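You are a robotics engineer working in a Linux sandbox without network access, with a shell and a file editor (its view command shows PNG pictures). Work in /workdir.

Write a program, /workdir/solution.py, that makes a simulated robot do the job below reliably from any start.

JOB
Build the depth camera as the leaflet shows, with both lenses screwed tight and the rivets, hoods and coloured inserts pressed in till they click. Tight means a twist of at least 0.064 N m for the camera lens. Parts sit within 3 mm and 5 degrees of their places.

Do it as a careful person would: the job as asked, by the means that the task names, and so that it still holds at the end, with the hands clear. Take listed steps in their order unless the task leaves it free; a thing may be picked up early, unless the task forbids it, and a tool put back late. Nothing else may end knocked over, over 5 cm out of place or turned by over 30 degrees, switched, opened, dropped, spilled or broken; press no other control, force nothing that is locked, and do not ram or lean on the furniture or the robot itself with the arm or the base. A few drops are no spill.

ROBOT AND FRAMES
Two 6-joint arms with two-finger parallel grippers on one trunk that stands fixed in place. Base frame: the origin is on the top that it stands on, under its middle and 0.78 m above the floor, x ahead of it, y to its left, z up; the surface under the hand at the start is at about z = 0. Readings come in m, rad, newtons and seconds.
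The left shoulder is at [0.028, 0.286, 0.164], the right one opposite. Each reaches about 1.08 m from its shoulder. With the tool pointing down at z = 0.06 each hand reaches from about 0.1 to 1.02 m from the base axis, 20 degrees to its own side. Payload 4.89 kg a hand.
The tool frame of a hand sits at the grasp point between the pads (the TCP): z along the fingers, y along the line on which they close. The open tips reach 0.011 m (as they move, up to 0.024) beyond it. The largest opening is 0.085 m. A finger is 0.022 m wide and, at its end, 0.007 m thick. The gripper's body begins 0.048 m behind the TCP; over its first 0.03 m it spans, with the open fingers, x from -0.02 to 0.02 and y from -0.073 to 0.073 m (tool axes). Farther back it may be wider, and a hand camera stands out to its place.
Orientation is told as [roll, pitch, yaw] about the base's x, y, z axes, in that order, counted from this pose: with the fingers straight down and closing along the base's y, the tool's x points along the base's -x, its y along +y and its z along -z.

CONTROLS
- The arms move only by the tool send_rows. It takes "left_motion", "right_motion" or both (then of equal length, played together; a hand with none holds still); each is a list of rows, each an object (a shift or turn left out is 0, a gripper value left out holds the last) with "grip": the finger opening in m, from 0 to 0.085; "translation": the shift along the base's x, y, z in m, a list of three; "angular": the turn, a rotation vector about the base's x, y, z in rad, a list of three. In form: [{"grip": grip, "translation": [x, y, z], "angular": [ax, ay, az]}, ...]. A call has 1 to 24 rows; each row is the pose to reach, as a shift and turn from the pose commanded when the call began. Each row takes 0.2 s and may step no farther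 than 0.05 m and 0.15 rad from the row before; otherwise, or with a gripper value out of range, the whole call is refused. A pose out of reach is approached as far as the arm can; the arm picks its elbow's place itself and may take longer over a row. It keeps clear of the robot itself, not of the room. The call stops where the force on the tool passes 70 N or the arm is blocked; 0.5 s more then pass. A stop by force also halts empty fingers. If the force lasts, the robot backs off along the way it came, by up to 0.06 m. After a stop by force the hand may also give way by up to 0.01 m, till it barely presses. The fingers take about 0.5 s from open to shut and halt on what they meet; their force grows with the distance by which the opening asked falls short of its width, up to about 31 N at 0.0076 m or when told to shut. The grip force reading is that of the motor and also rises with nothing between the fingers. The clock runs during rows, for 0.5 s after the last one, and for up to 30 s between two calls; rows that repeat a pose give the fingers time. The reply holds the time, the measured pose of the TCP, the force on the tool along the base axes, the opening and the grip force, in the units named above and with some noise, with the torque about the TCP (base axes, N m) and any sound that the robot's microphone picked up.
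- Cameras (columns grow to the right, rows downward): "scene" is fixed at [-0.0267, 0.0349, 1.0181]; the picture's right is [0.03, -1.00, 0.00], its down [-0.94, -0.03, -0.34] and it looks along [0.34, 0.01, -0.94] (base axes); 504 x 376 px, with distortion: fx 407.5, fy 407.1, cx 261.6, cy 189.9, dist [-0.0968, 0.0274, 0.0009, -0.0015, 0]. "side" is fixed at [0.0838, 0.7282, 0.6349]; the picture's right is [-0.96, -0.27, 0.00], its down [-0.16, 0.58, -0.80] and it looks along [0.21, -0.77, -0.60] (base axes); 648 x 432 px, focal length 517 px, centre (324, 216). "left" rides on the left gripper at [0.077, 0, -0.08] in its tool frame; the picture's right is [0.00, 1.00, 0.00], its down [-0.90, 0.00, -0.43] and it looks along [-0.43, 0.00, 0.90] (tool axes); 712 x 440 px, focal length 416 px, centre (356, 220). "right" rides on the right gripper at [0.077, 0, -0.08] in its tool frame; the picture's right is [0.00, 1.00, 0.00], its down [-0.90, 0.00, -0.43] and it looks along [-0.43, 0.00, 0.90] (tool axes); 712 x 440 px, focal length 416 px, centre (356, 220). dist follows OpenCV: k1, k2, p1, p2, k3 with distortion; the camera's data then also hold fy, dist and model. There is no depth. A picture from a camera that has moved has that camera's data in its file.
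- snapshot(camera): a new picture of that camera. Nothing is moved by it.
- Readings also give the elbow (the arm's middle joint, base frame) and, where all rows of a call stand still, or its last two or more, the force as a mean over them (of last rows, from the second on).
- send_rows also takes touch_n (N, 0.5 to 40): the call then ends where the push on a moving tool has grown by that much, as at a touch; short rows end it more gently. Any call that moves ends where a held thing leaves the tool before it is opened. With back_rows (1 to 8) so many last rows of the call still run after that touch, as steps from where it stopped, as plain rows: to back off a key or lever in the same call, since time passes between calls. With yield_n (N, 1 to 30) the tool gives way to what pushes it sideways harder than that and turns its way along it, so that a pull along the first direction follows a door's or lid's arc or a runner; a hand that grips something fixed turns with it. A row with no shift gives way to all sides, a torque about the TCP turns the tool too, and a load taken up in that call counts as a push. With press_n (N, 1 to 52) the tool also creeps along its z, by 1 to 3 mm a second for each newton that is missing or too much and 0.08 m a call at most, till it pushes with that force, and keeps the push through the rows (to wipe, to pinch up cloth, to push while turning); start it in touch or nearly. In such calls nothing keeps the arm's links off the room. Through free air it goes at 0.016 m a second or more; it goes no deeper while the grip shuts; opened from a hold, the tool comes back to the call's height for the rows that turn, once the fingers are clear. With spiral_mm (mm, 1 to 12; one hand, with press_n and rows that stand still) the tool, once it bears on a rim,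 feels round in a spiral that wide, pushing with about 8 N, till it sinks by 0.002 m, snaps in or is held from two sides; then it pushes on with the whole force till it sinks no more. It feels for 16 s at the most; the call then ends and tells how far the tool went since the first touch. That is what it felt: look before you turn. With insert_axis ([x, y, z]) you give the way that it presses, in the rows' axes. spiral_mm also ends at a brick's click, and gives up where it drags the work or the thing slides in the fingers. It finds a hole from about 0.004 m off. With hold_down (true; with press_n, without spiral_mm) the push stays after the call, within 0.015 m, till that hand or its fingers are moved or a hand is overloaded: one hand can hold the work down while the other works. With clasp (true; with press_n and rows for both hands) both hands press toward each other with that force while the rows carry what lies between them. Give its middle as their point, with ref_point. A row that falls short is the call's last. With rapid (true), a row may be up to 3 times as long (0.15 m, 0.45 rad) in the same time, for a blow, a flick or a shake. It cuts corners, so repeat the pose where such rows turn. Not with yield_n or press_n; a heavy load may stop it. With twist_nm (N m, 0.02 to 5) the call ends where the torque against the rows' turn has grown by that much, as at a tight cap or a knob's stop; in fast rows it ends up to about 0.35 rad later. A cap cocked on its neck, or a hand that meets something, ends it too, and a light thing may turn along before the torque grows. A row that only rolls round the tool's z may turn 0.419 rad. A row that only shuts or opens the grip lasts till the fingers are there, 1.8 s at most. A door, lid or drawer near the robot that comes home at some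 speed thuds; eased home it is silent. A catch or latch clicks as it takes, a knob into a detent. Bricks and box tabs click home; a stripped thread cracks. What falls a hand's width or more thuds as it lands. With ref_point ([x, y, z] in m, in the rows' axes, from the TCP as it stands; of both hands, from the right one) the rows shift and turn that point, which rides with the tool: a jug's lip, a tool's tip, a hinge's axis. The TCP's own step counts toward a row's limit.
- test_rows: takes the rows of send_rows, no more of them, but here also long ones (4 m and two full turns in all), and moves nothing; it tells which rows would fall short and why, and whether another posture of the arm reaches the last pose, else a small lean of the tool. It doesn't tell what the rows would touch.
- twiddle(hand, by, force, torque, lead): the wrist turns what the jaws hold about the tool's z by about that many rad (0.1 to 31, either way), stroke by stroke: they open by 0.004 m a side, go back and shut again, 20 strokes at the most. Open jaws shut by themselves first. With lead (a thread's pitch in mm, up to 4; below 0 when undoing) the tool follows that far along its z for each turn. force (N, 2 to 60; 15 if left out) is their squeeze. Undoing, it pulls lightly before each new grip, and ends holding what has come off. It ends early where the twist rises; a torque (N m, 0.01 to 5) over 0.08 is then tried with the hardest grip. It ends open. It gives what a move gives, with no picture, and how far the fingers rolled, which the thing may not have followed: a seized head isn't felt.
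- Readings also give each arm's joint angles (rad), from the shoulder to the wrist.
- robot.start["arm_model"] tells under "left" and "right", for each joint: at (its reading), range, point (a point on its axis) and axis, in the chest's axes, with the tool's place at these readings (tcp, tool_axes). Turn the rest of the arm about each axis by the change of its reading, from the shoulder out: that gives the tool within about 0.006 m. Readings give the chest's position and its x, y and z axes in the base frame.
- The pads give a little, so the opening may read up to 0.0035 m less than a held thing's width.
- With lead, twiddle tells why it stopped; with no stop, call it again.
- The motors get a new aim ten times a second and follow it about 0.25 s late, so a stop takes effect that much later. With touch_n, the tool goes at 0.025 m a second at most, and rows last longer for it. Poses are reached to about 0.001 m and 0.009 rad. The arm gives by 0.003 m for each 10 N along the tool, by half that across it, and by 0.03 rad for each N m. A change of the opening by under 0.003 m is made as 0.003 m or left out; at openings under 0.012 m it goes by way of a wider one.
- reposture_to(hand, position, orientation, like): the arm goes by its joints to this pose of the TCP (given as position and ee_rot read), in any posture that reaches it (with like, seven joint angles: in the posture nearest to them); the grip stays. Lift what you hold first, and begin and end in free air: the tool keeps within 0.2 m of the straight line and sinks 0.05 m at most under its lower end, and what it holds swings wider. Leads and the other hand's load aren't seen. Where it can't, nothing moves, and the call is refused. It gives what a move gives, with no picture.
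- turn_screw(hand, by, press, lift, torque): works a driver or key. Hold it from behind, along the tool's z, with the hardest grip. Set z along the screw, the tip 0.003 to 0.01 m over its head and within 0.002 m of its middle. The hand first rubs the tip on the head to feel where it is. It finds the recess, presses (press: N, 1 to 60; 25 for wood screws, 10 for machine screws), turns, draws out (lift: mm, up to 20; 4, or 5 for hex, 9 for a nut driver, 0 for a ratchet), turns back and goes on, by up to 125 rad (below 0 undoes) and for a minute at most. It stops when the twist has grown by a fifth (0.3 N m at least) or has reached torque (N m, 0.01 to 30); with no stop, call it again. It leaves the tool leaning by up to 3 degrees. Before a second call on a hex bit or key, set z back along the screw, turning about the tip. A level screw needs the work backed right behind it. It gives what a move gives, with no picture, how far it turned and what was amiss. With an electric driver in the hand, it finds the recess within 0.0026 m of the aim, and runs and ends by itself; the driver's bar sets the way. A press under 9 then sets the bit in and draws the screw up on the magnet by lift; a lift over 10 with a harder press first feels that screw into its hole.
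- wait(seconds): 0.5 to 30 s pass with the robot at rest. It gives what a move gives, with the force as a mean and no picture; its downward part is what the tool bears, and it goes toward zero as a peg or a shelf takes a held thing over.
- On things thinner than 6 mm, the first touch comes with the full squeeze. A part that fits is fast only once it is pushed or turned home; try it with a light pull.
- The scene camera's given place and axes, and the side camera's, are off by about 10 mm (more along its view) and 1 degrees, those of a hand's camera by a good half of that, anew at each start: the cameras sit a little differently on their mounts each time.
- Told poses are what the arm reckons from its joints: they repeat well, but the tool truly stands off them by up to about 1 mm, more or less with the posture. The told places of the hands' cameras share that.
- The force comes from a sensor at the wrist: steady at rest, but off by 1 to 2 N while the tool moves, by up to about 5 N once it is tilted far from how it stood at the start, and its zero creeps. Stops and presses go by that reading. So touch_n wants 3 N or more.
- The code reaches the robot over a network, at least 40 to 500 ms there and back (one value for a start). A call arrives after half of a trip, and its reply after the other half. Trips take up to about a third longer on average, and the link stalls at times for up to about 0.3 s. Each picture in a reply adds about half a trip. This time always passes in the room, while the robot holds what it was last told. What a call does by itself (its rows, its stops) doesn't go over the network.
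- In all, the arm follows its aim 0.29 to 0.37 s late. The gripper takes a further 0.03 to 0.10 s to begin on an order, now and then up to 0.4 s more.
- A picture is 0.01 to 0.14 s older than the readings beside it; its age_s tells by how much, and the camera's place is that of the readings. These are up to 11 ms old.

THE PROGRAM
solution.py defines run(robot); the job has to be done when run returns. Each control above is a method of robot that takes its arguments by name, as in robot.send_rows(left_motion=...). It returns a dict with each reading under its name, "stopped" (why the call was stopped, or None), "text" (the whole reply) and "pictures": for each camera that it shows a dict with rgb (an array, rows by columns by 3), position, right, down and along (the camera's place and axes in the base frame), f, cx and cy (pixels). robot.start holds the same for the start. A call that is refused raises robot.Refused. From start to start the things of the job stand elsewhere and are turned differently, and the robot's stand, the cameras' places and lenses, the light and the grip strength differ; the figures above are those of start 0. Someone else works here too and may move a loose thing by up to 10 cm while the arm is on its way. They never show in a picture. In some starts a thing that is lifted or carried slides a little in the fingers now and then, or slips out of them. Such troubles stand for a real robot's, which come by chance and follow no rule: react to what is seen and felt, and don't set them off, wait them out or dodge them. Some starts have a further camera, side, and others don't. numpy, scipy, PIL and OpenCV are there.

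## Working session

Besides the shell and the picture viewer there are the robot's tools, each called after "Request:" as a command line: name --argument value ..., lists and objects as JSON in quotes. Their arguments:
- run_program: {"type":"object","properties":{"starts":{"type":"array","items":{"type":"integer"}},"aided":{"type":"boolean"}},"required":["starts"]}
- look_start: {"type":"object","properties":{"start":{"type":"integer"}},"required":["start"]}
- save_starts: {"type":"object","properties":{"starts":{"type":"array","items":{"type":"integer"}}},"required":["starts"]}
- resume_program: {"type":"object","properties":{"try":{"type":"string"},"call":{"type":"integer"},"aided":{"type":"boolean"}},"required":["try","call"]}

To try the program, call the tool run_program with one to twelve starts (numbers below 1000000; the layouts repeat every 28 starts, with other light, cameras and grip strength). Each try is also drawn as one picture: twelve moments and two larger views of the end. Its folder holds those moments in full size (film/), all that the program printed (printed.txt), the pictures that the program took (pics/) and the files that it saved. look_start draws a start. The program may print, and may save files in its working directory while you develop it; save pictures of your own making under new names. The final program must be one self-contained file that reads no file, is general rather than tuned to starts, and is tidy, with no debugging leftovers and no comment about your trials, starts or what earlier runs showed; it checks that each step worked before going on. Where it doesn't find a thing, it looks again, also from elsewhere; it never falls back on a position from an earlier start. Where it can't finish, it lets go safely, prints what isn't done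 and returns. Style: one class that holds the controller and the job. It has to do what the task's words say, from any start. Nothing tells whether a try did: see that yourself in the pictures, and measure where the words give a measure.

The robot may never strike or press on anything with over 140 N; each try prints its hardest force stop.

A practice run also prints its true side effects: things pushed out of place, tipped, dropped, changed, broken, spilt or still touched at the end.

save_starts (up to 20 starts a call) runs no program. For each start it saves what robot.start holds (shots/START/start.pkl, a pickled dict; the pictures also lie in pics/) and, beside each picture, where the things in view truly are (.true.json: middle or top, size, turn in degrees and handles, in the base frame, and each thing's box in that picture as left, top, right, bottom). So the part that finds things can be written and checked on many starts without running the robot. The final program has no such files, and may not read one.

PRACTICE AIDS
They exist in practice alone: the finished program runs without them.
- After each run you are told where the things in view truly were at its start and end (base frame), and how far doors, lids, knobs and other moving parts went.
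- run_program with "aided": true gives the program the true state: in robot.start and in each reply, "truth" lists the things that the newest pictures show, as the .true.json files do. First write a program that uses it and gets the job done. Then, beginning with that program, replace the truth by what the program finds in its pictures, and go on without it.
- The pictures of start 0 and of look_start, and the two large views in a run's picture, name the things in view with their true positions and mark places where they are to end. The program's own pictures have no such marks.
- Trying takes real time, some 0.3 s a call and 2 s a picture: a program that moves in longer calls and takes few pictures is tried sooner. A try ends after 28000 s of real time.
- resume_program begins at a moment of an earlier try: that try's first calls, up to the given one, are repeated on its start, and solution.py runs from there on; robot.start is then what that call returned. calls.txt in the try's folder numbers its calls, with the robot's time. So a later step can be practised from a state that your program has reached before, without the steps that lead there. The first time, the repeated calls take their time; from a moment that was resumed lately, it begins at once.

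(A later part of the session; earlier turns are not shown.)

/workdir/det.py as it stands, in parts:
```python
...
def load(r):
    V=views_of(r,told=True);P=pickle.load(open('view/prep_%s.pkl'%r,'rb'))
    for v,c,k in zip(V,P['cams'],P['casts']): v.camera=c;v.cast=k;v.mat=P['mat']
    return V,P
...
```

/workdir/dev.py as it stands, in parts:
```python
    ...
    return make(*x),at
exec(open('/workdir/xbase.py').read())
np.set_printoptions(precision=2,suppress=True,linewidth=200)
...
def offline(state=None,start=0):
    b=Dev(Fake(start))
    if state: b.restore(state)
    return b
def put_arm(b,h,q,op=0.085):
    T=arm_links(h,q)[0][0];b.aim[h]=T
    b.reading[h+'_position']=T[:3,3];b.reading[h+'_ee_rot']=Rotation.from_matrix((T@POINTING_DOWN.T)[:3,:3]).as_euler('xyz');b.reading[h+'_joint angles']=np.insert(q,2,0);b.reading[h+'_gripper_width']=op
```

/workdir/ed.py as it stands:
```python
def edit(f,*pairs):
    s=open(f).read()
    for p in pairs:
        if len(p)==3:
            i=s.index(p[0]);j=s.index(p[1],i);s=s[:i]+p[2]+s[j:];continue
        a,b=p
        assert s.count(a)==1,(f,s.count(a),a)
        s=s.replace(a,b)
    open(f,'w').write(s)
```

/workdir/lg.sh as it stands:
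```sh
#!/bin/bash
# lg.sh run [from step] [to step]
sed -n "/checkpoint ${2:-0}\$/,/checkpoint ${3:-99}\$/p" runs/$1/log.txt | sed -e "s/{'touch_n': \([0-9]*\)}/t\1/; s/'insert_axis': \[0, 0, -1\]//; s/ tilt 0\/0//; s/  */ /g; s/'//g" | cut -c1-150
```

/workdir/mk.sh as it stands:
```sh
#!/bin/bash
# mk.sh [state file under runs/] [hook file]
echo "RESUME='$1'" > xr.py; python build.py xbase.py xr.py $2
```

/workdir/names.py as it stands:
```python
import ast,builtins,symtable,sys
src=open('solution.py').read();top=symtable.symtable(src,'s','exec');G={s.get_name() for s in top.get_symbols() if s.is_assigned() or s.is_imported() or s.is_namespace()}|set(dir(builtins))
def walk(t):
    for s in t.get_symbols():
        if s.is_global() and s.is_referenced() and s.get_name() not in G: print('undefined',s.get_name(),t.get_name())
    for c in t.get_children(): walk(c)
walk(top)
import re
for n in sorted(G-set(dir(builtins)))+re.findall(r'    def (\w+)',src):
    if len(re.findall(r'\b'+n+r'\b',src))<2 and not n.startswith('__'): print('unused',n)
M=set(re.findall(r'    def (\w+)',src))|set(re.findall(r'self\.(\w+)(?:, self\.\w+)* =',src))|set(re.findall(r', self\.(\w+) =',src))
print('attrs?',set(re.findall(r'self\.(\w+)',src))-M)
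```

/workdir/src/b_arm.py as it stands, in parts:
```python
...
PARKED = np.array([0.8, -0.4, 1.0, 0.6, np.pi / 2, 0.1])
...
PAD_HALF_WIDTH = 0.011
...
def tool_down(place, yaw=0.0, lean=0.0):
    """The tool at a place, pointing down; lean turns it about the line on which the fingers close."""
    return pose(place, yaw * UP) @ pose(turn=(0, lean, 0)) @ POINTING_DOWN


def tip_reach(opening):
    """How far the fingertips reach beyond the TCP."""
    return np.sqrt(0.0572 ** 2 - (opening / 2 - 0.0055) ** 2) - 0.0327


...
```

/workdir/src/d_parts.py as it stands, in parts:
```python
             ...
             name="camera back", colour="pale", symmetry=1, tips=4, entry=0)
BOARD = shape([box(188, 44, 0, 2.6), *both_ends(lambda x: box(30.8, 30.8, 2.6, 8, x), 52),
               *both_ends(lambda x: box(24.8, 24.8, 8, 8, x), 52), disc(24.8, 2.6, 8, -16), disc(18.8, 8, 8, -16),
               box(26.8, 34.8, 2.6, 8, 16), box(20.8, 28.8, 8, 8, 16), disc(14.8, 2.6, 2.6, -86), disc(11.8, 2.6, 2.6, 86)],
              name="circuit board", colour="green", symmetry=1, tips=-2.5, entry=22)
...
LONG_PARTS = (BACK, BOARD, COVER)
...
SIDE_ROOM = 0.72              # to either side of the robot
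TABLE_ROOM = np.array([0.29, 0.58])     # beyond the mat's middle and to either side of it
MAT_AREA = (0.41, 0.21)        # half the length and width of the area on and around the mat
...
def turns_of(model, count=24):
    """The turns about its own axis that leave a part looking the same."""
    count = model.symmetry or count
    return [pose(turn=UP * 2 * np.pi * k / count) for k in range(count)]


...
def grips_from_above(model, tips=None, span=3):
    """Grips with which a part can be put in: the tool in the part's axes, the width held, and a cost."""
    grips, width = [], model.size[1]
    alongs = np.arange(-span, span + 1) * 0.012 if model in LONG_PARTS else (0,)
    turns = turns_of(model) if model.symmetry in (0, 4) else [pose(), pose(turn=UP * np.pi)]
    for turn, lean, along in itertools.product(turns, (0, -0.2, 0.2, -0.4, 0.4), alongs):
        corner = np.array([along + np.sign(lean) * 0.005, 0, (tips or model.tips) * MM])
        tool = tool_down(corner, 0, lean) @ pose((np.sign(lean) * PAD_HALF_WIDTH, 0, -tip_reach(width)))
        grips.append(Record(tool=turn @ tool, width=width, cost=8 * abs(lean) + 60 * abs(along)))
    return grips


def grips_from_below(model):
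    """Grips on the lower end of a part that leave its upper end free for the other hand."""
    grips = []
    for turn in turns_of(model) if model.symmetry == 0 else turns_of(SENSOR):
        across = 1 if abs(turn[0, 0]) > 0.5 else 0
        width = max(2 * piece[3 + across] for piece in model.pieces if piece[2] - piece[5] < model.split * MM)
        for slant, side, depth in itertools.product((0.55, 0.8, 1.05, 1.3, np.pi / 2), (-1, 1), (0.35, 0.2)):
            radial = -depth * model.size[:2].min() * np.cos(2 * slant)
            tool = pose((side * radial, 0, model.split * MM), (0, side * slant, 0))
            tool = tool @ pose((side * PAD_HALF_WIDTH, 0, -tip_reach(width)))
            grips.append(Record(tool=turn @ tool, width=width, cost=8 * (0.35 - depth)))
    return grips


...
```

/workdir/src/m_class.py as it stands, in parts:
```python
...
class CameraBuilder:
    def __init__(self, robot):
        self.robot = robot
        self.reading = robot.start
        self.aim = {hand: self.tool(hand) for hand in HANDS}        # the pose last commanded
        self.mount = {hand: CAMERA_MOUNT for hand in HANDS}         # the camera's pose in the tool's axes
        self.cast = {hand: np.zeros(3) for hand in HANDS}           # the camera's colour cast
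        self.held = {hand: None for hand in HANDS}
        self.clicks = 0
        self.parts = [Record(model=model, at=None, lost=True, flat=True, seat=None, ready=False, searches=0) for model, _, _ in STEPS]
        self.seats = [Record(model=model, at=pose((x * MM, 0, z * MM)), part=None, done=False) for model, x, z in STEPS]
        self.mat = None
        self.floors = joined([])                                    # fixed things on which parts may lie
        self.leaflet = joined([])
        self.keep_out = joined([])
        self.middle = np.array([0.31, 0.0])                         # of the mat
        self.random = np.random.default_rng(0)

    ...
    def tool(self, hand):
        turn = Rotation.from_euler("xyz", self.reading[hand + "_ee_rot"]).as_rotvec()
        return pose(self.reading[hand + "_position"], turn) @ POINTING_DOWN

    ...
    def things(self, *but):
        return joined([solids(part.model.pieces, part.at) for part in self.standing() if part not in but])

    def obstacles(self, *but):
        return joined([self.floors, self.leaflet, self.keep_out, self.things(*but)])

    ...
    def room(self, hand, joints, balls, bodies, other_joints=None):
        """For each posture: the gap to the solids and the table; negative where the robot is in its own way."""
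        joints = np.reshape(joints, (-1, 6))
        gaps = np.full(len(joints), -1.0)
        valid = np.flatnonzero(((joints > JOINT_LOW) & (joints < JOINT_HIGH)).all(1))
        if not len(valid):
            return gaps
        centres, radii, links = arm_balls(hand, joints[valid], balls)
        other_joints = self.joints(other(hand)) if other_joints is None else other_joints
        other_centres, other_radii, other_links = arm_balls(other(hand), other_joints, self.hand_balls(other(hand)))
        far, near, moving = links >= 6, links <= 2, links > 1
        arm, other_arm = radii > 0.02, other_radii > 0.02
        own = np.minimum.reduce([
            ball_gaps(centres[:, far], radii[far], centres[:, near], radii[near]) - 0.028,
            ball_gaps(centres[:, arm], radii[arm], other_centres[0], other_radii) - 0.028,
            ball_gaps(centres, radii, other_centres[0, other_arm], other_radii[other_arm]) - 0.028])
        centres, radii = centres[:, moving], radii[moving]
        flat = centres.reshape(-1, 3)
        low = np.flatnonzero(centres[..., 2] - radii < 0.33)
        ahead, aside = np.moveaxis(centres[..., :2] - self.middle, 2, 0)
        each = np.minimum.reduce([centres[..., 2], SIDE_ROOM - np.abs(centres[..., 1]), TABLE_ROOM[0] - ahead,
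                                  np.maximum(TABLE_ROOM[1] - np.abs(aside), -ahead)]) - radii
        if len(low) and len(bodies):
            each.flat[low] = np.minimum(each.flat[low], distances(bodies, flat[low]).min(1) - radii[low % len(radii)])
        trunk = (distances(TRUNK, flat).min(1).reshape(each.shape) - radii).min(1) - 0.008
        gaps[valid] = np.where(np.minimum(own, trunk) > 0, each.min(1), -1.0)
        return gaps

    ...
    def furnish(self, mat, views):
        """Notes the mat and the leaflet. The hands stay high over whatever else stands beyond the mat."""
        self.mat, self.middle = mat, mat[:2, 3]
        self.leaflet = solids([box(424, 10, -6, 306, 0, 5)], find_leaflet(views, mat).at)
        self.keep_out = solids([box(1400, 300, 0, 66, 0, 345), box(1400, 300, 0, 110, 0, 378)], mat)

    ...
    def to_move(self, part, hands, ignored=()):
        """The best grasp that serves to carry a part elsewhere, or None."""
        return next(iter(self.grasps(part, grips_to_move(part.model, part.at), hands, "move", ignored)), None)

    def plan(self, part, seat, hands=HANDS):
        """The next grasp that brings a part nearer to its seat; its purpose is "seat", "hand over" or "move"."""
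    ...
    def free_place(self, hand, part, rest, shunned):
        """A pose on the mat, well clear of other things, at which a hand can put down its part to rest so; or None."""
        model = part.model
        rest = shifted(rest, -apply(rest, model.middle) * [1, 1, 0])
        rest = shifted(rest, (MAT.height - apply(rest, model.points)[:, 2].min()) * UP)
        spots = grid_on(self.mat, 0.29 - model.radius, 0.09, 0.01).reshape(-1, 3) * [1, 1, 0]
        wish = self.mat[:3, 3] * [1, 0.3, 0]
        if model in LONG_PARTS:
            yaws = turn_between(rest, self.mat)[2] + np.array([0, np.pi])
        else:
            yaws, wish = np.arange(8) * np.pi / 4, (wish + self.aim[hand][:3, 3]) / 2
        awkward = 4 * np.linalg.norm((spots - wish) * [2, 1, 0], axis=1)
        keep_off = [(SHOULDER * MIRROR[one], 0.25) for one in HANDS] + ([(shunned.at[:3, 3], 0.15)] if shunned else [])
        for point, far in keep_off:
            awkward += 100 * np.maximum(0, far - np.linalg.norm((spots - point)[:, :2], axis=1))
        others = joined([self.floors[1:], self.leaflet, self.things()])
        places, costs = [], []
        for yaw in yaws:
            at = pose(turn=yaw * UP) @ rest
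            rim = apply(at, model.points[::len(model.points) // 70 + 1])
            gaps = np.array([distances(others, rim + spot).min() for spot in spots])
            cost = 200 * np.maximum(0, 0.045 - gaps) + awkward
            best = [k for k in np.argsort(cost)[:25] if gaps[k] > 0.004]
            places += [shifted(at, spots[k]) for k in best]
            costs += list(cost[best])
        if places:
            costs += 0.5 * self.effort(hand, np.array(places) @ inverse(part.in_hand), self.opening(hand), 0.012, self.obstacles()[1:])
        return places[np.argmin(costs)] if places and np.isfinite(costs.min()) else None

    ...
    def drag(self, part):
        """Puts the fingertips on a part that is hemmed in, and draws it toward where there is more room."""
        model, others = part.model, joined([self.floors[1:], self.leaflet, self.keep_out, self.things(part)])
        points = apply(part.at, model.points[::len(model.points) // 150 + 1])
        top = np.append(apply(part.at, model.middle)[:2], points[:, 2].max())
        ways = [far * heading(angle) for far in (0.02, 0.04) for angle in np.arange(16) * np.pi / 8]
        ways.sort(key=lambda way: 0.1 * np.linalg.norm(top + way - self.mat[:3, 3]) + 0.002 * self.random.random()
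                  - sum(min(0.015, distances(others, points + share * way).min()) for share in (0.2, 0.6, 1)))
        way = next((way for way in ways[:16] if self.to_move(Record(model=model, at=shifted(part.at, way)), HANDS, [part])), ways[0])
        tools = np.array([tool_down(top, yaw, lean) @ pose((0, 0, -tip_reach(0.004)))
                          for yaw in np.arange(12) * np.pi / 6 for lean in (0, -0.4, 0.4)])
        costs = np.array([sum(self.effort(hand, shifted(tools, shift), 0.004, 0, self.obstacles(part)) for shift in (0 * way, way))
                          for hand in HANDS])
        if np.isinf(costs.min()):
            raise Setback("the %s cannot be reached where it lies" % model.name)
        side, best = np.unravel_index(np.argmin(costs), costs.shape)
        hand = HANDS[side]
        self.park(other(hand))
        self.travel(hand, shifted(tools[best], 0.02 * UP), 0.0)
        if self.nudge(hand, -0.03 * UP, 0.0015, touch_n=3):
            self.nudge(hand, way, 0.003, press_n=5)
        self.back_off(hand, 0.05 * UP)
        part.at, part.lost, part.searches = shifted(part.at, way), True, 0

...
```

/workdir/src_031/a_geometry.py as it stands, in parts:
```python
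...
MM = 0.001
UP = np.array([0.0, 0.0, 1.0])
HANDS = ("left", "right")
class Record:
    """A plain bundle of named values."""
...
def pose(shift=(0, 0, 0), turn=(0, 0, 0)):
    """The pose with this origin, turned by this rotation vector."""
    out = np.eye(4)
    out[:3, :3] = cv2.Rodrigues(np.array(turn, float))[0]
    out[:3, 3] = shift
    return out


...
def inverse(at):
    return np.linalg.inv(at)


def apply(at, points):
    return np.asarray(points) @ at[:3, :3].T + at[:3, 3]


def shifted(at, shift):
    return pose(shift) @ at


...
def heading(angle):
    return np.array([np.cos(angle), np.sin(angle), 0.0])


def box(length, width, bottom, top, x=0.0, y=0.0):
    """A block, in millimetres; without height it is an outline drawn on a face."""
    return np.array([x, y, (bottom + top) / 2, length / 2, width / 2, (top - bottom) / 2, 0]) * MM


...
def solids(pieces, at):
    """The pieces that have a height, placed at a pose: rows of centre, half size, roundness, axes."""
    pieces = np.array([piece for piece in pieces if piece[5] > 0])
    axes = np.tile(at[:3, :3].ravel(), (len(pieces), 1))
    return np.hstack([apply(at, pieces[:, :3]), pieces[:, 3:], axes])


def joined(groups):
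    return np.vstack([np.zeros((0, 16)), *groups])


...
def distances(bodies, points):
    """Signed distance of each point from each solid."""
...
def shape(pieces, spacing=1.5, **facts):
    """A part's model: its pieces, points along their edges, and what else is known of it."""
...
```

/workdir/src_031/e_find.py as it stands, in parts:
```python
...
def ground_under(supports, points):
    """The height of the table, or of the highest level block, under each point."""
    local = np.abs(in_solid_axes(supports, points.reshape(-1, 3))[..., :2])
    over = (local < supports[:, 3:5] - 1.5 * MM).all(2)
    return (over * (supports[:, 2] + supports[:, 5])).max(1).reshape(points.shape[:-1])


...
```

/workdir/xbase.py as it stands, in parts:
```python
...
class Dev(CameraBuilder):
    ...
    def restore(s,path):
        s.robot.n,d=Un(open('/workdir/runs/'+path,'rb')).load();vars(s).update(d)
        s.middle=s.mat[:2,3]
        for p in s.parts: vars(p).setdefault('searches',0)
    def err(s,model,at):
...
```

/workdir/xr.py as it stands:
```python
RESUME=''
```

```bash
cd /workdir && cat > t.py <<'E'
from ed import edit
edit('src/m_class.py',
("        ways = [far * heading(angle) for far","        tools = np.array([tool_down(top, yaw, lean)",'''
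        def awkward(way):
            squeeze = sum(max(0, 0.003 - distances(others, points + share * way).min()) for share in (0.2, 0.6, 1))
            return 50 * squeeze + np.linalg.norm((top + way - self.mat[:3, 3]) * [2, 1, 0]) + 0.02 * self.random.random()

        ways = sorted((far * heading(angle) for far in (0.02, 0.04) for angle in np.arange(16) * np.pi / 8), key=awkward)
        way = next((way for way in ways[:16] if self.to_move(Record(model=model, at=shifted(part.at, way)), HANDS, [part])), ways[0])
'''))
E
python t.py; cat > t.py <<'E'
exec(open('dev.py').read())
for st,n,at in (('035_start0/state_6.pkl',0,None),('031_start1/state_6.pkl',1,pose((0.2644,0.0572,0.0058),UP*np.radians(-87.6)))):
    b=offline(st,n)
    for h in HANDS: put_arm(b,h,PARKED)
    def desc(g): return g and '%s %s cost %.1f lean %.2f'%(g.purpose,g.hand,g.cost,np.arccos(-g.tool[2,2]))
    p=b.parts[6];p.at=p.at if at is None else at
    b.travel=lambda *a:None;b.park=lambda *a:None;b.nudge=lambda h,w,*a,**k:print('nudge',w*1e3) or 1;b.back_off=lambda *a:None
    b.keep_out=solids([box(1400, 300, 0, 66, 0, 345), box(1400, 300, 0, 110, 0, 378)], b.mat)
    t=time.time();b.drag(p);print(time.time()-t);p.lost=False
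    print(desc(b.plan(p,b.seats[6])))
E
python t.py; ./mk.sh; python names.py
```

```text
nudge [ -0.  -0. -30.]
nudge [-7.65 18.48  0.  ]
0.39893603324890137
move right cost 12.1 lean 0.43
nudge [ -0.  -0. -30.]
nudge [ 15.31 -36.96   0.  ]
0.7270705699920654
seat left cost 0.4 lean 0.00
1987 lines
undefined hook run
unused persistent_id
unused persistent_load
attrs? set()
```

```bash
cd /workdir && python - <<'E'
from ed import edit
edit('src/m_class.py',
("        way = next((way for way in ways[:16]","        tools = np.array([tool_down(top, yaw, lean)",'''        grasps = [self.to_move(Record(model=model, at=shifted(part.at, way)), HANDS, [part]) for way in ways[:16]]
        way = ways[np.argmin([awkward(way) + (0.02 * grasp.cost if grasp else 1) for way, grasp in zip(ways, grasps)])]
'''))
E
python t.py; ./mk.sh
```

```text
nudge [ -0.  -0. -30.]
nudge [-14.14  14.14   0.  ]
5.1114466190338135
seat right cost 2.2 lean 0.17
nudge [ -0.  -0. -30.]
nudge [ 15.31 -36.96   0.  ]
10.656879663467407
seat left cost 0.4 lean 0.00
1988 lines
```

Request:
run_program --starts '[0,16,20,7,8,10,17,18]' --aided true

```text
start 0: the program ran to its end; ended at 1666 s after 890 calls; force stops 0; side effects: none; picture: runs/036_start0/film.png
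truly, at the start (base frame, m): camera back middle [0.244, 0.001, 0.026], turned -20.0 degrees; circuit board middle [0.432, 0.102, 0.018], turned -90.0 degrees; image sensor middle [0.439, 0.32, 0.013], turned 7.0 degrees; image sensor middle [0.344, 0.134, 0.015], turned -56.0 degrees; dot projector middle [0.192, 0.173, 0.009], turned -90.0 degrees; heat sink middle [0.232, 0.227, 0.015], turned 136.0 degrees; camera cover middle [0.476, -0.187, 0.023], turned 88.0 degrees; push rivet middle [0.423, -0.229, 0.019], turned -28.0 degrees; camera lens middle [0.287, -0.183, 0.021], turned -105.0 degrees; lens hood middle [0.22, 0.316, 0.021], turned -153.0 degrees; push rivet middle [0.373, -0.236, 0.019], turned -25.0 degrees; camera lens middle [0.464, -0.345, 0.021], turned 53.0 degrees; lens hood middle [0.216, -0.31, 0.023], turned -29.0 degrees; projector window middle [0.326, 0.233, 0.014], turned 38.0 degrees; status lens middle [0.199, -0.183, 0.006], turned 121.0 degrees; letter r middle [0.641, -0.304, 0.072], turned -101.0 degrees
truly, at the end (base frame, m): camera back middle [0.302, -0.023, 0.027], turned 90.0 degrees; circuit board middle [0.302, -0.024, 0.031], turned 90.0 degrees; image sensor middle [0.302, 0.028, 0.039], turned 180.0 degrees; image sensor middle [0.302, -0.076, 0.039], turned 0.0 degrees; dot projector middle [0.302, -0.039, 0.039], turned 123.0 degrees; heat sink middle [0.302, -0.007, 0.039], turned -90.0 degrees; camera cover middle [0.302, -0.023, 0.041], turned 90.0 degrees; push rivet middle [0.302, -0.109, 0.053], turned 28.0 degrees; camera lens middle [0.302, -0.075, 0.065], turned 166.0 degrees; lens hood middle [0.302, 0.029, 0.07], turned -17.0 degrees; push rivet middle [0.303, 0.063, 0.053], turned 26.0 degrees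; camera lens middle [0.302, 0.029, 0.065], turned -38.0 degrees; lens hood middle [0.302, -0.075, 0.07], turned 16.0 degrees; projector window middle [0.302, -0.039, 0.057], turned -47.0 degrees; status lens middle [0.302, -0.007, 0.057], turned 26.0 degrees
The depth camera is built.
calls 890 t 1665.5 cpu 201

start 16: the program ran to its end; ended at 1716 s after 846 calls; force stops 0; side effects: none; picture: runs/036_start16/film.png
truly, at the start (base frame, m): camera back middle [0.232, 0.032, 0.027], turned -90.0 degrees; circuit board middle [0.382, 0.152, 0.018], turned -90.0 degrees; image sensor middle [0.223, 0.309, 0.015], turned 50.0 degrees; image sensor middle [0.263, 0.37, 0.013], turned -14.0 degrees; dot projector middle [0.164, 0.024, 0.015], turned 159.0 degrees; heat sink middle [0.308, 0.267, 0.015], turned 122.0 degrees; camera cover middle [0.424, -0.121, 0.023], turned 102.0 degrees; push rivet middle [0.187, -0.318, 0.008], turned 1.0 degrees; camera lens middle [0.285, -0.108, 0.021], turned -24.0 degrees; lens hood middle [0.155, 0.094, 0.022], turned 133.0 degrees; push rivet middle [0.275, -0.249, 0.019], turned 7.0 degrees; camera lens middle [0.21, -0.095, 0.021], turned 92.0 degrees; lens hood middle [0.313, -0.292, 0.023], turned -77.0 degrees; projector window middle [0.315, 0.115, 0.014], turned -2.0 degrees; status lens middle [0.308, -0.188, 0.012], turned 58.0 degrees; camera leaflet middle [0.525, 0.225, 0.133], turned -90.0 degrees
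truly, at the end (base frame, m): camera back middle [0.24, 0.13, 0.027], turned 87.0 degrees; circuit board middle [0.241, 0.13, 0.031], turned 87.0 degrees; image sensor middle [0.238, 0.078, 0.039], turned 87.0 degrees; image sensor middle [0.244, 0.182, 0.039], turned 178.0 degrees; dot projector middle [0.24, 0.114, 0.039], turned -83.0 degrees; heat sink middle [0.241, 0.146, 0.039], turned -93.0 degrees; camera cover middle [0.241, 0.13, 0.041], turned 87.0 degrees; push rivet middle [0.236, 0.044, 0.053], turned 130.0 degrees; camera lens middle [0.243, 0.182, 0.065], turned -117.0 degrees; lens hood middle [0.243, 0.182, 0.07], turned -136.0 degrees; push rivet middle [0.244, 0.216, 0.053], turned 170.0 degrees; camera lens middle [0.238, 0.078, 0.065], turned -1.0 degrees; lens hood middle [0.238, 0.078, 0.07], turned 10.0 degrees; projector window middle [0.24, 0.114, 0.057], turned 85.0 degrees; status lens middle [0.241, 0.146, 0.057], turned -13.0 degrees
The depth camera is built.
calls 846 t 1715.7 cpu 200

start 20: the program ran to its end; ended at 1770 s after 913 calls; force stops 0; side effects: none; picture: runs/036_start20/film.png
truly, at the start (base frame, m): camera back middle [0.163, -0.023, 0.025], turned 174.0 degrees; circuit board middle [0.382, 0.052, 0.018], turned -90.0 degrees; image sensor middle [0.152, 0.172, 0.013], turned 34.0 degrees; image sensor middle [0.368, 0.254, 0.015], turned -69.0 degrees; dot projector middle [0.147, 0.047, 0.009], turned -91.0 degrees; heat sink middle [0.223, 0.193, 0.015], turned 148.0 degrees; camera cover middle [0.427, -0.289, 0.022], turned -86.0 degrees; push rivet middle [0.325, -0.24, 0.019], turned -152.0 degrees; camera lens middle [0.321, -0.292, 0.021], turned -37.0 degrees;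 lens hood middle [0.387, 0.207, 0.023], turned -90.0 degrees; push rivet middle [0.34, -0.151, 0.019], turned -94.0 degrees; camera lens middle [0.393, -0.075, 0.021], turned -108.0 degrees; lens hood middle [0.169, -0.35, 0.023], turned -109.0 degrees; projector window middle [0.301, 0.095, 0.014], turned 28.0 degrees; status lens middle [0.298, -0.167, 0.012], turned -90.0 degrees; letter r middle [0.591, -0.354, 0.072], turned -101.0 degrees
truly, at the end (base frame, m): camera back middle [0.206, -0.107, 0.027], turned 90.0 degrees; circuit board middle [0.207, -0.106, 0.031], turned 90.0 degrees; image sensor middle [0.207, -0.055, 0.039], turned -180.0 degrees; image sensor middle [0.208, -0.158, 0.039], turned 90.0 degrees; dot projector middle [0.207, -0.122, 0.039], turned 54.0 degrees; heat sink middle [0.207, -0.09, 0.039], turned -90.0 degrees; camera cover middle [0.206, -0.106, 0.041], turned 90.0 degrees; push rivet middle [0.206, -0.021, 0.053], turned -31.0 degrees; camera lens middle [0.207, -0.158, 0.065], turned -124.0 degrees; lens hood middle [0.206, -0.054, 0.07], turned -124.0 degrees; push rivet middle [0.207, -0.193, 0.053], turned 95.0 degrees; camera lens middle [0.206, -0.054, 0.065], turned 168.0 degrees; lens hood middle [0.207, -0.158, 0.07], turned -63.0 degrees; projector window middle [0.207, -0.122, 0.057], turned -97.0 degrees; status lens middle [0.206, -0.09, 0.057], turned -170.0 degrees
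Setback: the projector window is not in the fingers
Setback: the lens hood is not in the fingers
The depth camera is built.
calls 913 t 1770.2 cpu 206

start 7: the program ran to its end; ended at 1562 s after 804 calls; force stops 0; side effects: none; picture: runs/036_start7/film.png
truly, at the start (base frame, m): camera back middle [0.252, 0.052, 0.027], turned 77.0 degrees; circuit board middle [0.432, 0.202, 0.018], turned -90.0 degrees; image sensor middle [0.269, 0.309, 0.015], turned 103.0 degrees; image sensor middle [0.333, 0.1, 0.015], turned -50.0 degrees; dot projector middle [0.336, 0.027, 0.015], turned -38.0 degrees; heat sink middle [0.298, 0.265, 0.015], turned -175.0 degrees; camera cover middle [0.432, -0.043, 0.023], turned -90.0 degrees; push rivet middle [0.34, 0.185, 0.019], turned 132.0 degrees; camera lens middle [0.204, 0.231, 0.015], turned -176.0 degrees; lens hood middle [0.309, 0.215, 0.023], turned 83.0 degrees; push rivet middle [0.179, -0.071, 0.008], turned 135.0 degrees; camera lens middle [0.227, -0.203, 0.021], turned -78.0 degrees; lens hood middle [0.343, -0.235, 0.023], turned -64.0 degrees; projector window middle [0.373, 0.403, 0.014], turned 148.0 degrees; status lens middle [0.464, -0.176, 0.012], turned 79.0 degrees; letter a middle [0.64, -0.264, 0.072], turned -11.0 degrees
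truly, at the end (base frame, m): camera back middle [0.253, 0.046, 0.027], turned -89.0 degrees; circuit board middle [0.253, 0.046, 0.031], turned -90.0 degrees; image sensor middle [0.254, -0.006, 0.039], turned 0.0 degrees; image sensor middle [0.253, 0.098, 0.039], turned -180.0 degrees; dot projector middle [0.253, 0.062, 0.039], turned -127.0 degrees; heat sink middle [0.253, 0.03, 0.039], turned 90.0 degrees; camera cover middle [0.253, 0.046, 0.041], turned -90.0 degrees; push rivet middle [0.254, -0.04, 0.053], turned 5.0 degrees; camera lens middle [0.252, 0.098, 0.065], turned 100.0 degrees; lens hood middle [0.253, -0.006, 0.07], turned -7.0 degrees; push rivet middle [0.252, 0.132, 0.053], turned -121.0 degrees; camera lens middle [0.253, -0.006, 0.065], turned -168.0 degrees; lens hood middle [0.252, 0.098, 0.07], turned -154.0 degrees; projector window middle [0.253, 0.062, 0.057], turned 58.0 degrees; status lens middle [0.253, 0.03, 0.057], turned -145.0 degrees
Setback: the push rivet is not where it was
The depth camera is built.
calls 804 t 1562.0 cpu 165

start 8: the program ran to its end; ended at 39 s after 22 calls; force stops 0; side effects: none; picture: runs/036_start8/film.png
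truly, at the start (base frame, m): camera back middle [0.156, -0.091, 0.025], turned 24.0 degrees; circuit board middle [0.382, 0.052, 0.018], turned -90.0 degrees; image sensor middle [0.169, 0.234, 0.015], turned -99.0 degrees; image sensor middle [0.324, -0.106, 0.015], turned -161.0 degrees; dot projector middle [0.243, 0.056, 0.015], turned -156.0 degrees; heat sink middle [0.289, 0.092, 0.015], turned -74.0 degrees; camera cover middle [0.382, -0.193, 0.023], turned -90.0 degrees; push rivet middle [0.373, -0.065, 0.019], turned 162.0 degrees; camera lens middle [0.32, -0.279, 0.021], turned 112.0 degrees; lens hood middle [0.194, 0.144, 0.023], turned 39.0 degrees; push rivet middle [0.219, -0.395, 0.019], turned -37.0 degrees; camera lens middle [0.209, -0.229, 0.021], turned 155.0 degrees; lens hood middle [0.377, -0.379, 0.023], turned -169.0 degrees; projector window middle [0.401, 0.222, 0.014], turned 58.0 degrees; status lens middle [0.25, -0.346, 0.012], turned 68.0 degrees; camera leaflet middle [0.525, 0.125, 0.133], turned -90.0 degrees
truly, at the end (base frame, m): camera back middle [0.156, -0.091, 0.025], turned 24.0 degrees; circuit board middle [0.382, 0.052, 0.018], turned -90.0 degrees; image sensor middle [0.169, 0.234, 0.015], turned -99.0 degrees; image sensor middle [0.324, -0.106, 0.015], turned -161.0 degrees; dot projector middle [0.243, 0.056, 0.015], turned -156.0 degrees; heat sink middle [0.289, 0.092, 0.015], turned -74.0 degrees; camera cover middle [0.382, -0.193, 0.023], turned -90.0 degrees; push rivet middle [0.373, -0.065, 0.019], turned 162.0 degrees; camera lens middle [0.32, -0.279, 0.021], turned 112.0 degrees; lens hood middle [0.194, 0.144, 0.023], turned 39.0 degrees; push rivet middle [0.219, -0.395, 0.019], turned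 -37.0 degrees; camera lens middle [0.209, -0.229, 0.021], turned 155.0 degrees; lens hood middle [0.377, -0.379, 0.023], turned -169.0 degrees; projector window middle [0.401, 0.222, 0.014], turned 58.0 degrees; status lens middle [0.25, -0.346, 0.012], turned 68.0 degrees
Setback: no clear way for the right hand
Setback: no clear way for the right hand
Setback: no clear way for the right hand
Setback: no clear way for the right hand
Setback: no clear way for the right hand
Not done: camera back, circuit board, image sensor, image sensor, dot projector, heat sink, camera cover, push rivet, push rivet, projector window, status lens, camera lens, camera lens, lens hood, lens hood
calls 22 t 39.1 cpu 6

start 10: the program ran to its end; ended at 1729 s after 919 calls; force stops 0; side effects: none; picture: runs/036_start10/film.png
truly, at the start (base frame, m): camera back middle [0.238, 0.058, 0.027], turned 61.0 degrees; circuit board middle [0.432, 0.102, 0.018], turned -90.0 degrees; image sensor middle [0.204, 0.237, 0.013], turned 75.0 degrees; image sensor middle [0.264, 0.311, 0.015], turned 105.0 degrees; dot projector middle [0.226, -0.132, 0.015], turned -159.0 degrees; heat sink middle [0.363, 0.109, 0.015], turned -154.0 degrees; camera cover middle [0.405, -0.135, 0.023], turned 178.0 degrees; push rivet middle [0.356, -0.049, 0.019], turned -82.0 degrees; camera lens middle [0.465, -0.274, 0.021], turned 106.0 degrees; lens hood middle [0.346, 0.043, 0.023], turned -97.0 degrees; push rivet middle [0.334, -0.071, 0.019], turned 178.0 degrees; camera lens middle [0.37, -0.285, 0.021], turned -13.0 degrees; lens hood middle [0.347, -0.358, 0.021], turned 39.0 degrees; projector window middle [0.3, 0.246, 0.014], turned 5.0 degrees; status lens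 middle [0.303, -0.29, 0.012], turned 48.0 degrees; camera leaflet middle [0.575, 0.175, 0.133], turned -90.0 degrees
truly, at the end (base frame, m): camera back middle [0.253, 0.076, 0.027], turned 90.0 degrees; circuit board middle [0.253, 0.076, 0.031], turned 90.0 degrees; image sensor middle [0.253, 0.127, 0.039], turned 0.0 degrees; image sensor middle [0.254, 0.023, 0.039], turned 0.0 degrees; dot projector middle [0.253, 0.059, 0.039], turned 112.0 degrees; heat sink middle [0.253, 0.092, 0.039], turned -90.0 degrees; camera cover middle [0.253, 0.076, 0.041], turned 90.0 degrees; push rivet middle [0.253, 0.162, 0.053], turned 170.0 degrees; camera lens middle [0.253, 0.024, 0.065], turned -161.0 degrees; lens hood middle [0.253, 0.024, 0.07], turned 172.0 degrees; push rivet middle [0.253, -0.01, 0.053], turned -155.0 degrees; camera lens middle [0.254, 0.128, 0.065], turned -100.0 degrees; lens hood middle [0.254, 0.128, 0.07], turned -53.0 degrees; projector window middle [0.253, 0.06, 0.057], turned -85.0 degrees; status lens middle [0.253, 0.092, 0.057], turned -11.0 degrees
Setback: the circuit board is not in the fingers
Setback: the image sensor is not in the fingers
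Setback: the push rivet is not in the fingers
The depth camera is built.
calls 919 t 1728.6 cpu 200

start 17: the program ran to its end; ended at 1387 s after 495 calls; force stops 0; side effects: none; picture: runs/036_start17/film.png
truly, at the start (base frame, m): camera back middle [0.219, -0.053, 0.026], turned -62.0 degrees; circuit board middle [0.432, 0.102, 0.018], turned -90.0 degrees; image sensor middle [0.269, 0.247, 0.015], turned -77.0 degrees; image sensor middle [0.336, 0.195, 0.015], turned 161.0 degrees; dot projector middle [0.415, 0.335, 0.009], turned -6.0 degrees; heat sink middle [0.202, 0.269, 0.011], turned -172.0 degrees; camera cover middle [0.444, -0.164, 0.023], turned 90.0 degrees; push rivet middle [0.309, -0.342, 0.014], turned -64.0 degrees; camera lens middle [0.371, -0.128, 0.021], turned -163.0 degrees; lens hood middle [0.34, 0.245, 0.023], turned -159.0 degrees; push rivet middle [0.349, -0.077, 0.014], turned -42.0 degrees; camera lens middle [0.361, -0.248, 0.021], turned -114.0 degrees; lens hood middle [0.213, -0.214, 0.023], turned 21.0 degrees; projector window middle [0.382, 0.11, 0.014], turned 19.0 degrees; status lens middle [0.306, -0.217, 0.012], turned 110.0 degrees; letter r middle [0.641, -0.304, 0.072], turned -101.0 degrees
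truly, at the end (base frame, m): camera back middle [0.264, -0.054, 0.027], turned 89.0 degrees; circuit board middle [0.192, -0.025, 0.004], turned 90.0 degrees; image sensor middle [0.271, 0.247, 0.015], turned -77.0 degrees; image sensor middle [0.338, 0.195, 0.015], turned 161.0 degrees; dot projector middle [0.415, 0.335, 0.009], turned -6.0 degrees; heat sink middle [0.202, 0.269, 0.011], turned -173.0 degrees; camera cover middle [0.446, -0.164, 0.023], turned 90.0 degrees; push rivet middle [0.311, -0.342, 0.014], turned -64.0 degrees; camera lens middle [0.373, -0.128, 0.021], turned -163.0 degrees; lens hood middle [0.342, 0.245, 0.023], turned -160.0 degrees; push rivet middle [0.35, -0.077, 0.014], turned -36.0 degrees; camera lens middle [0.363, -0.248, 0.021], turned -114.0 degrees; lens hood middle [0.215, -0.214, 0.023], turned 21.0 degrees; projector window middle [0.384, 0.11, 0.014], turned 19.0 degrees; status lens middle [0.308, -0.217, 0.012], turned 110.0 degrees
Setback: the circuit board is not in the fingers
Setback: no good grip on the circuit board
Setback: no good grip on the circuit board
Setback: no good grip on the circuit board
Not done: circuit board, image sensor, image sensor, dot projector, heat sink, camera cover, push rivet, push rivet, projector window, status lens, camera lens, camera lens, lens hood, lens hood
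calls 495 t 1387.4 cpu 334

start 18: the program ran to its end; ended at 1798 s after 835 calls; force stops 0; side effects: none; picture: runs/036_start18/film.png
truly, at the start (base frame, m): camera back middle [0.216, -0.11, 0.026], turned 172.0 degrees; circuit board middle [0.426, 0.102, 0.018], turned -91.0 degrees; image sensor middle [0.369, 0.215, 0.015], turned 115.0 degrees; image sensor middle [0.309, 0.287, 0.015], turned 28.0 degrees; dot projector middle [0.217, 0.047, 0.015], turned -91.0 degrees; heat sink middle [0.343, 0.143, 0.015], turned -126.0 degrees; camera cover middle [0.424, -0.143, 0.023], turned -91.0 degrees; push rivet middle [0.391, 0.082, 0.019], turned -8.0 degrees; camera lens middle [0.18, -0.199, 0.014], turned -89.0 degrees; lens hood middle [0.434, 0.264, 0.023], turned 153.0 degrees; push rivet middle [0.446, -0.36, 0.013], turned -96.0 degrees; camera lens middle [0.287, -0.372, 0.014], turned 0.0 degrees; lens hood middle [0.341, -0.272, 0.023], turned -62.0 degrees; projector window middle [0.227, 0.165, 0.014], turned 48.0 degrees; status lens middle [0.458, -0.31, 0.012], turned -81.0 degrees; letter r middle [0.641, -0.304, 0.072], turned -101.0 degrees
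truly, at the end (base frame, m): camera back middle [0.316, -0.044, 0.027], turned -91.0 degrees; circuit board middle [0.316, -0.045, 0.031], turned -91.0 degrees; image sensor middle [0.316, -0.097, 0.039], turned 180.0 degrees; image sensor middle [0.317, 0.007, 0.039], turned 90.0 degrees; dot projector middle [0.316, -0.029, 0.039], turned -2.0 degrees; heat sink middle [0.316, -0.061, 0.039], turned 89.0 degrees; camera cover middle [0.317, -0.044, 0.041], turned -91.0 degrees; push rivet middle [0.317, 0.042, 0.053], turned 23.0 degrees; camera lens middle [0.316, -0.096, 0.065], turned 139.0 degrees; lens hood middle [0.317, 0.008, 0.07], turned -117.0 degrees; push rivet middle [0.315, -0.13, 0.053], turned -100.0 degrees; camera lens middle [0.317, 0.008, 0.065], turned -67.0 degrees; lens hood middle [0.316, -0.096, 0.07], turned -153.0 degrees; projector window middle [0.317, -0.028, 0.057], turned 137.0 degrees; status lens middle [0.316, -0.06, 0.057], turned 7.0 degrees
The depth camera is built.
calls 835 t 1797.6 cpu 189
```

```bash
cd /workdir; cat runs/036_start8/log.txt | cut -c1-200; python - <<'E'
import pickle
s=pickle.load(open('shots/8/start.pkl','rb'))
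print({k:s[k] for k in s if 'position' in k or 'joint' in k})
E
echo; ./lg.sh 036_start17 1 | head -32
```

```text
{'left_position': [0.4752, -0.0071, 0.2939], 'left_joint angles': [0.572, 0.215, 0.0, 1.466, 1.681, 1.569, 0.572], 'right_position': [0.4317, -0.5308, 0.3038], 'right_joint angles': [-0.642, -0.304, 0.0, 1.936, 1.632, 1.571, -0.644], 'chest position': [0.0001, 0.0001, 0.164]}

76 177 == checkpoint 1
84 193 inspect l circuit board flat share 0.85 moved [-0.5 0.3 -0. ] err[-0.4 0.1 -0. ]
84 193 take seat l cost 0.7 lean 0.00 open 44/58
92 211 !! SETBACK 1 the circuit board is not in the fingers
93 212 cmd l {} [152.1 -41.3 124.7] F [ 0.1 0.1 -0.3] Mz 0.02 thud
94 214 look for circuit board
106 243 found [152.2 -52.4 0.5] z[-0.0, -0.0, 1.0] yaw88.3 err[ 0.2 -0.4 0.5] lost []
106 243 drag circuit board [152.2 -52.4 0.5] z[-0.0, -0.0, 1.0] yaw88.3
108 258 cmd r t3 [152.9 -52.4 31.8] F [-0.7 -0.4 0.9] Mz 0.0 17 ; 
109 262 cmd r {press_n: 5} [192.7 -52.3 31.6] F [-2.8 -1.4 5.9] Mz -0.01 
110 264 dragged [192.2 -52.4 0.5] z[-0.0, -0.0, 1.0] yaw88.3
110 264 look for circuit board
122 291 found [175.8 -48.9 0.3] z[-0.0, -0.0, 1.0] yaw88.5 err[-0.2 0.1 0.3] lost []
122 291 drag circuit board [175.8 -48.9 0.3] z[-0.0, -0.0, 1.0] yaw88.5
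124 304 cmd r t3 [175.9 -47.8 31.8] F [-0.1 -0.4 0.7] Mz 0.0 17 ; 
125 308 cmd r {press_n: 5} [212.5 -32.9 31.6] F [-2.8 -1.1 4.4] Mz -0.01 
126 310 dragged [212.8 -33.6 0.3] z[-0.0, -0.0, 1.0] yaw88.5
126 310 look for circuit board
138 337 found [190. -43.2 0.6] z[-0.0, 0.0, 1.0] yaw90.1 err[ 0. -0.2 0.6] lost []
138 337 drag circuit board [190. -43.2 0.6] z[-0.0, 0.0, 1.0] yaw90.1
140 351 cmd r t3 [189.7 -43.4 31.6] F [-0.5 -0.1 0.9] Mz 0.02 18 ; 
141 355 cmd r {press_n: 5} [205.3 -7. 31.5] F [-1.2 -2.4 4. ] Mz 0.02 
142 357 dragged [205.3 -6.2 0.6] z[-0.0, 0.0, 1.0] yaw90.1
142 357 look for circuit board
155 386 found [190.2 -34.9 -0.1] z[-0.0, 0.0, 1.0] yaw90.1 err[-0.8 0.1 -0.1] lost []
155 386 drag circuit board [190.2 -34.9 -0.1] z[-0.0, 0.0, 1.0] yaw90.1
157 402 cmd r t3 [190.7 -34. 31.7] F [-0.4 0.4 1.1] Mz 0.02 17 ; 
158 404 cmd r {press_n: 5} [208.4 -26.5 31.7] F [-3. -0.9 4.6] Mz 0.01 
159 406 dragged [208.6 -27.3 -0.1] z[-0.0, 0.0, 1.0] yaw90.1
159 406 look for circuit board
171 431 found [190.5 -34.7 -0.1] z[-0.0, 0.0, 1.0] yaw90.0 err[-0.5 0.3 -0.1] lost []
171 431 drag circuit board [190.5 -34.7 -0.1] z[-0.0, 0.0, 1.0] yaw90.0cat: runs/036_start8/log.txt: No such file or directory
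```

View /workdir/runs/036_start17/film.png

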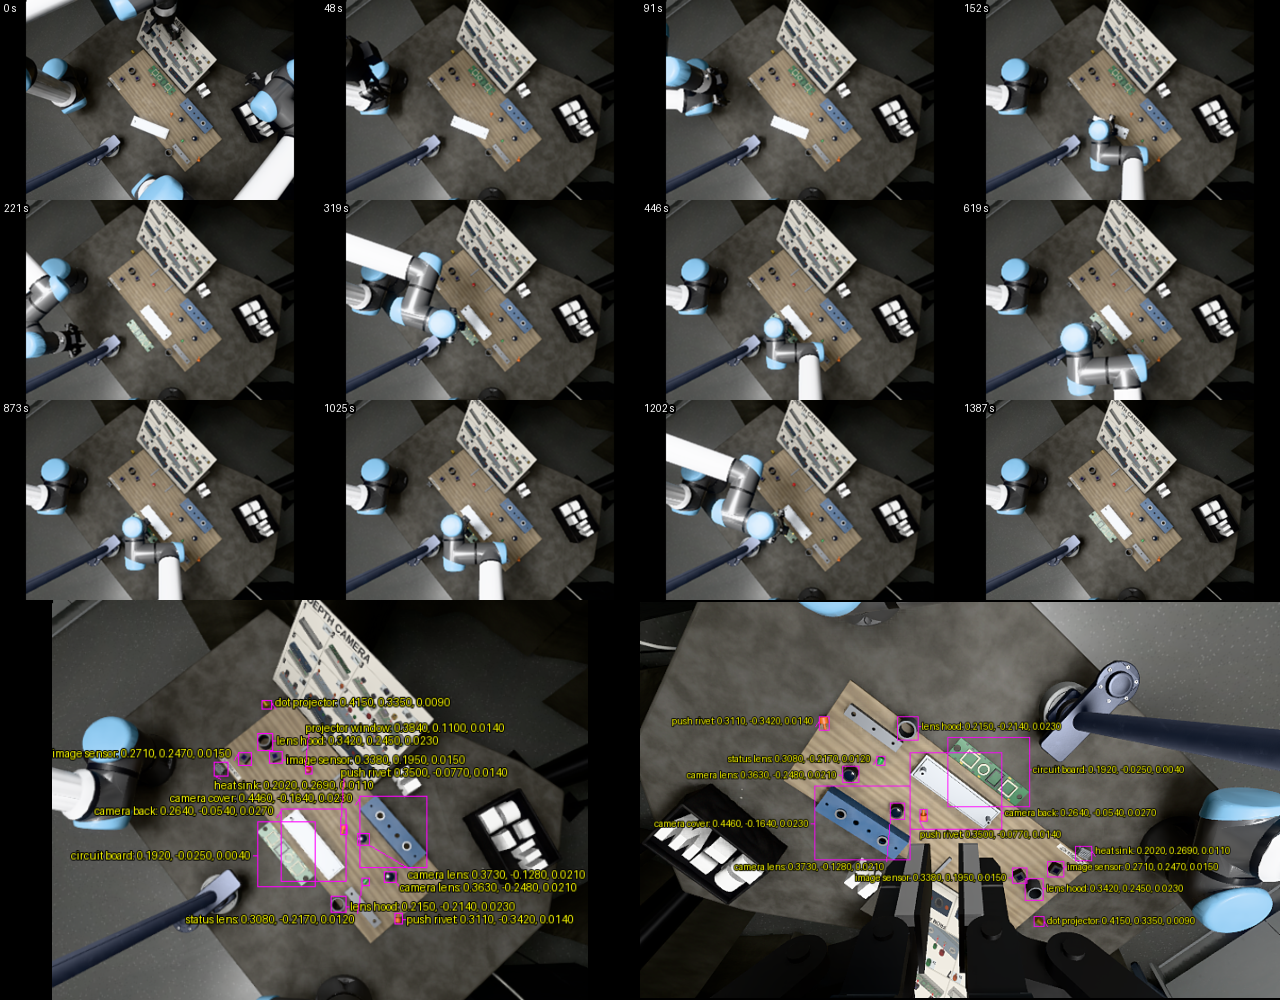

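```bash
cd /workdir && cat > t.py <<'E'
from ed import edit
edit('src/m_class.py',
("        self.middle = np.array([0.31, 0.0])                         # of the mat\n",""),
("""        ahead, aside = np.moveaxis(centres[..., :2] - self.middle, 2, 0)
        each = np.minimum.reduce([centres[..., 2], SIDE_ROOM - np.abs(centres[..., 1]), TABLE_ROOM[0] - ahead,
                                  np.maximum(TABLE_ROOM[1] - np.abs(aside), -ahead)]) - radii
""","""        each = np.minimum(centres[..., 2], SIDE_ROOM - np.abs(centres[..., 1])) - radii
        if self.mat is not None:
            aside, ahead, _ = np.moveaxis(apply(inverse(self.mat), centres), 2, 0)
            over_table = np.minimum(TABLE_ROOM[1] - ahead, np.maximum(TABLE_ROOM[0] - np.abs(aside), -ahead))
            each = np.minimum(each, over_table - radii)
"""),
("        self.mat, self.middle = mat, mat[:2, 3]\n","        self.mat = mat\n"),
("        model, others = part.model, joined([self.floors[1:], self.leaflet, self.keep_out, self.things(part)])\n        points = apply(part.at, model.points[::len(model.points) // 150 + 1])\n",
"""        model = part.model
        points = apply(part.at, model.points[::len(model.points) // 150 + 1])
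        on_mat = ground_under(self.floors, points).max() > 0
        others = self.obstacles(part)[int(on_mat):]
"""))
edit('src/d_parts.py',
("TABLE_ROOM = np.array([0.29, 0.58])     # beyond the mat's middle and to either side of it","TABLE_ROOM = (0.58, 0.29)     # to either side of the mat's middle, and beyond it"),
("    grips, width = [], model.size[1]\n","def grips_from_below",'''    alongs = np.arange(-span, span + 1) * 0.012 if model in LONG_PARTS else (0,)
    holds = [(along, (tips or model.tips) * MM, model.size[1], 60 * abs(along)) for along in alongs]
    if model is BOARD:
        holds.append((SOCKET[0], 3.6 * MM, 2 * SOCKET[4], 4))
    turns = turns_of(model) if model.symmetry in (0, 4) else [pose(), pose(turn=UP * np.pi)]
    grips = []
    for turn, lean, (along, height, width, cost) in itertools.product(turns, (0, -0.2, 0.2, -0.4, 0.4), holds):
        tool = tool_down((np.sign(lean) * 0.005, 0, height), 0, lean) @ pose((np.sign(lean) * PAD_HALF_WIDTH, 0, -tip_reach(width)))
        grips.append(Record(tool=pose((along, 0, 0)) @ turn @ tool, width=width, cost=8 * abs(lean) + cost))
    return grips


'''),
("BOARD = shape([box(188","SOCKET = box(26.8, 34.8, 2.6, 8, 16)        # of the heat sink; a board that lies flat is gripped by it\nBOARD = shape([box(188"),
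("               box(26.8, 34.8, 2.6, 8, 16), box(20.8","               SOCKET, box(20.8"))
edit('xbase.py',("        s.middle=s.mat[:2,3]\n",""))
E
python t.py; cat > t.py <<'E'
exec(open('dev.py').read())
b=offline('036_start17/state_1.pkl',17)
for h in HANDS: put_arm(b,h,PARKED)
def desc(g): return g and '%s %s cost %.1f lean %.2f w %.1f'%(g.purpose,g.hand,g.cost,np.arccos(-g.tool[2,2]),g.width*1e3)
p=b.parts[1];print(desc(b.plan(p,b.seats[1])))
for c in ((152.2,-52.4,0.5),(175.8,-48.9,0.3),(190,-43,0.6),(340,-50,6)):
    p.at=pose(np.array(c)*MM,UP*np.radians(88.3));print(desc(b.plan(p,b.seats[1])))
E
python t.py; ./lg.sh 036_start10 1 2; sed -n 90,96p runs/036_start17/calls.txt
```

```text
seat left cost 0.7 lean 0.00 w 44.0
seat right cost 8.8 lean 0.40 w 34.8
seat right cost 5.0 lean 0.00 w 34.8
None
seat right cost 5.0 lean 0.00 w 34.8
75 176 == checkpoint 1
83 191 inspect l circuit board flat share 0.70 moved [0.8 0.8 0.1] err[ 0.1 -0.1 0.1]
83 191 take seat l cost -0.0 lean 0.00 open 44/58
89 203 DROP l [426.3 99. 114.1] rows 24 stopped in row 5 (left since grip 3.4 None
89 203 !! SETBACK 1 the circuit board is not in the fingers
91 206 look for circuit board
102 228 found [431.1 99.8 14.5] z[0.0, 0.0, 1.0] yaw-84.0 err[-1.9 -1.2 0.5] lost []
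110 246 inspect l circuit board flat share 0.69 moved [ 1.8 0.6 -1. ] err[-0.1 -0.6 -0.5]
110 246 take seat l cost -0.1 lean 0.00 open 44/58
120 268 host back 2 shares [0.64, 0.63, 0.55] moved [ 0.2 -0.6 0.3] err[ 0.1 -0.5 1.1]
120 268 hold [ 0.8 -0.1 -0.2] dip -0.2 after err[ 0.7 0.1 -0.6]
128 284 cmd l t4 [252. 76.1 48.4] F [-0.8 -0.3 1.1] Mz 0.03 19 ; 
128 284 release at [-0.1 0.1 1.2] F [-0.8 -0.3 1.1]
137 294 confirm share 0.70/0.52 [251.9 75.6 26.8] z[-0.001, -0.002, 1.0] yaw90.6 err[-0.1 -0.4 -0.2]
137 294 == checkpoint 2
90 208.7 s send_rows
91 210.8 s send_rows
92 210.8 s snapshot
93 212.0 s send_rows
94 213.9 s send_rows
95 221.2 s send_rows
96 221.3 s snapshot
```

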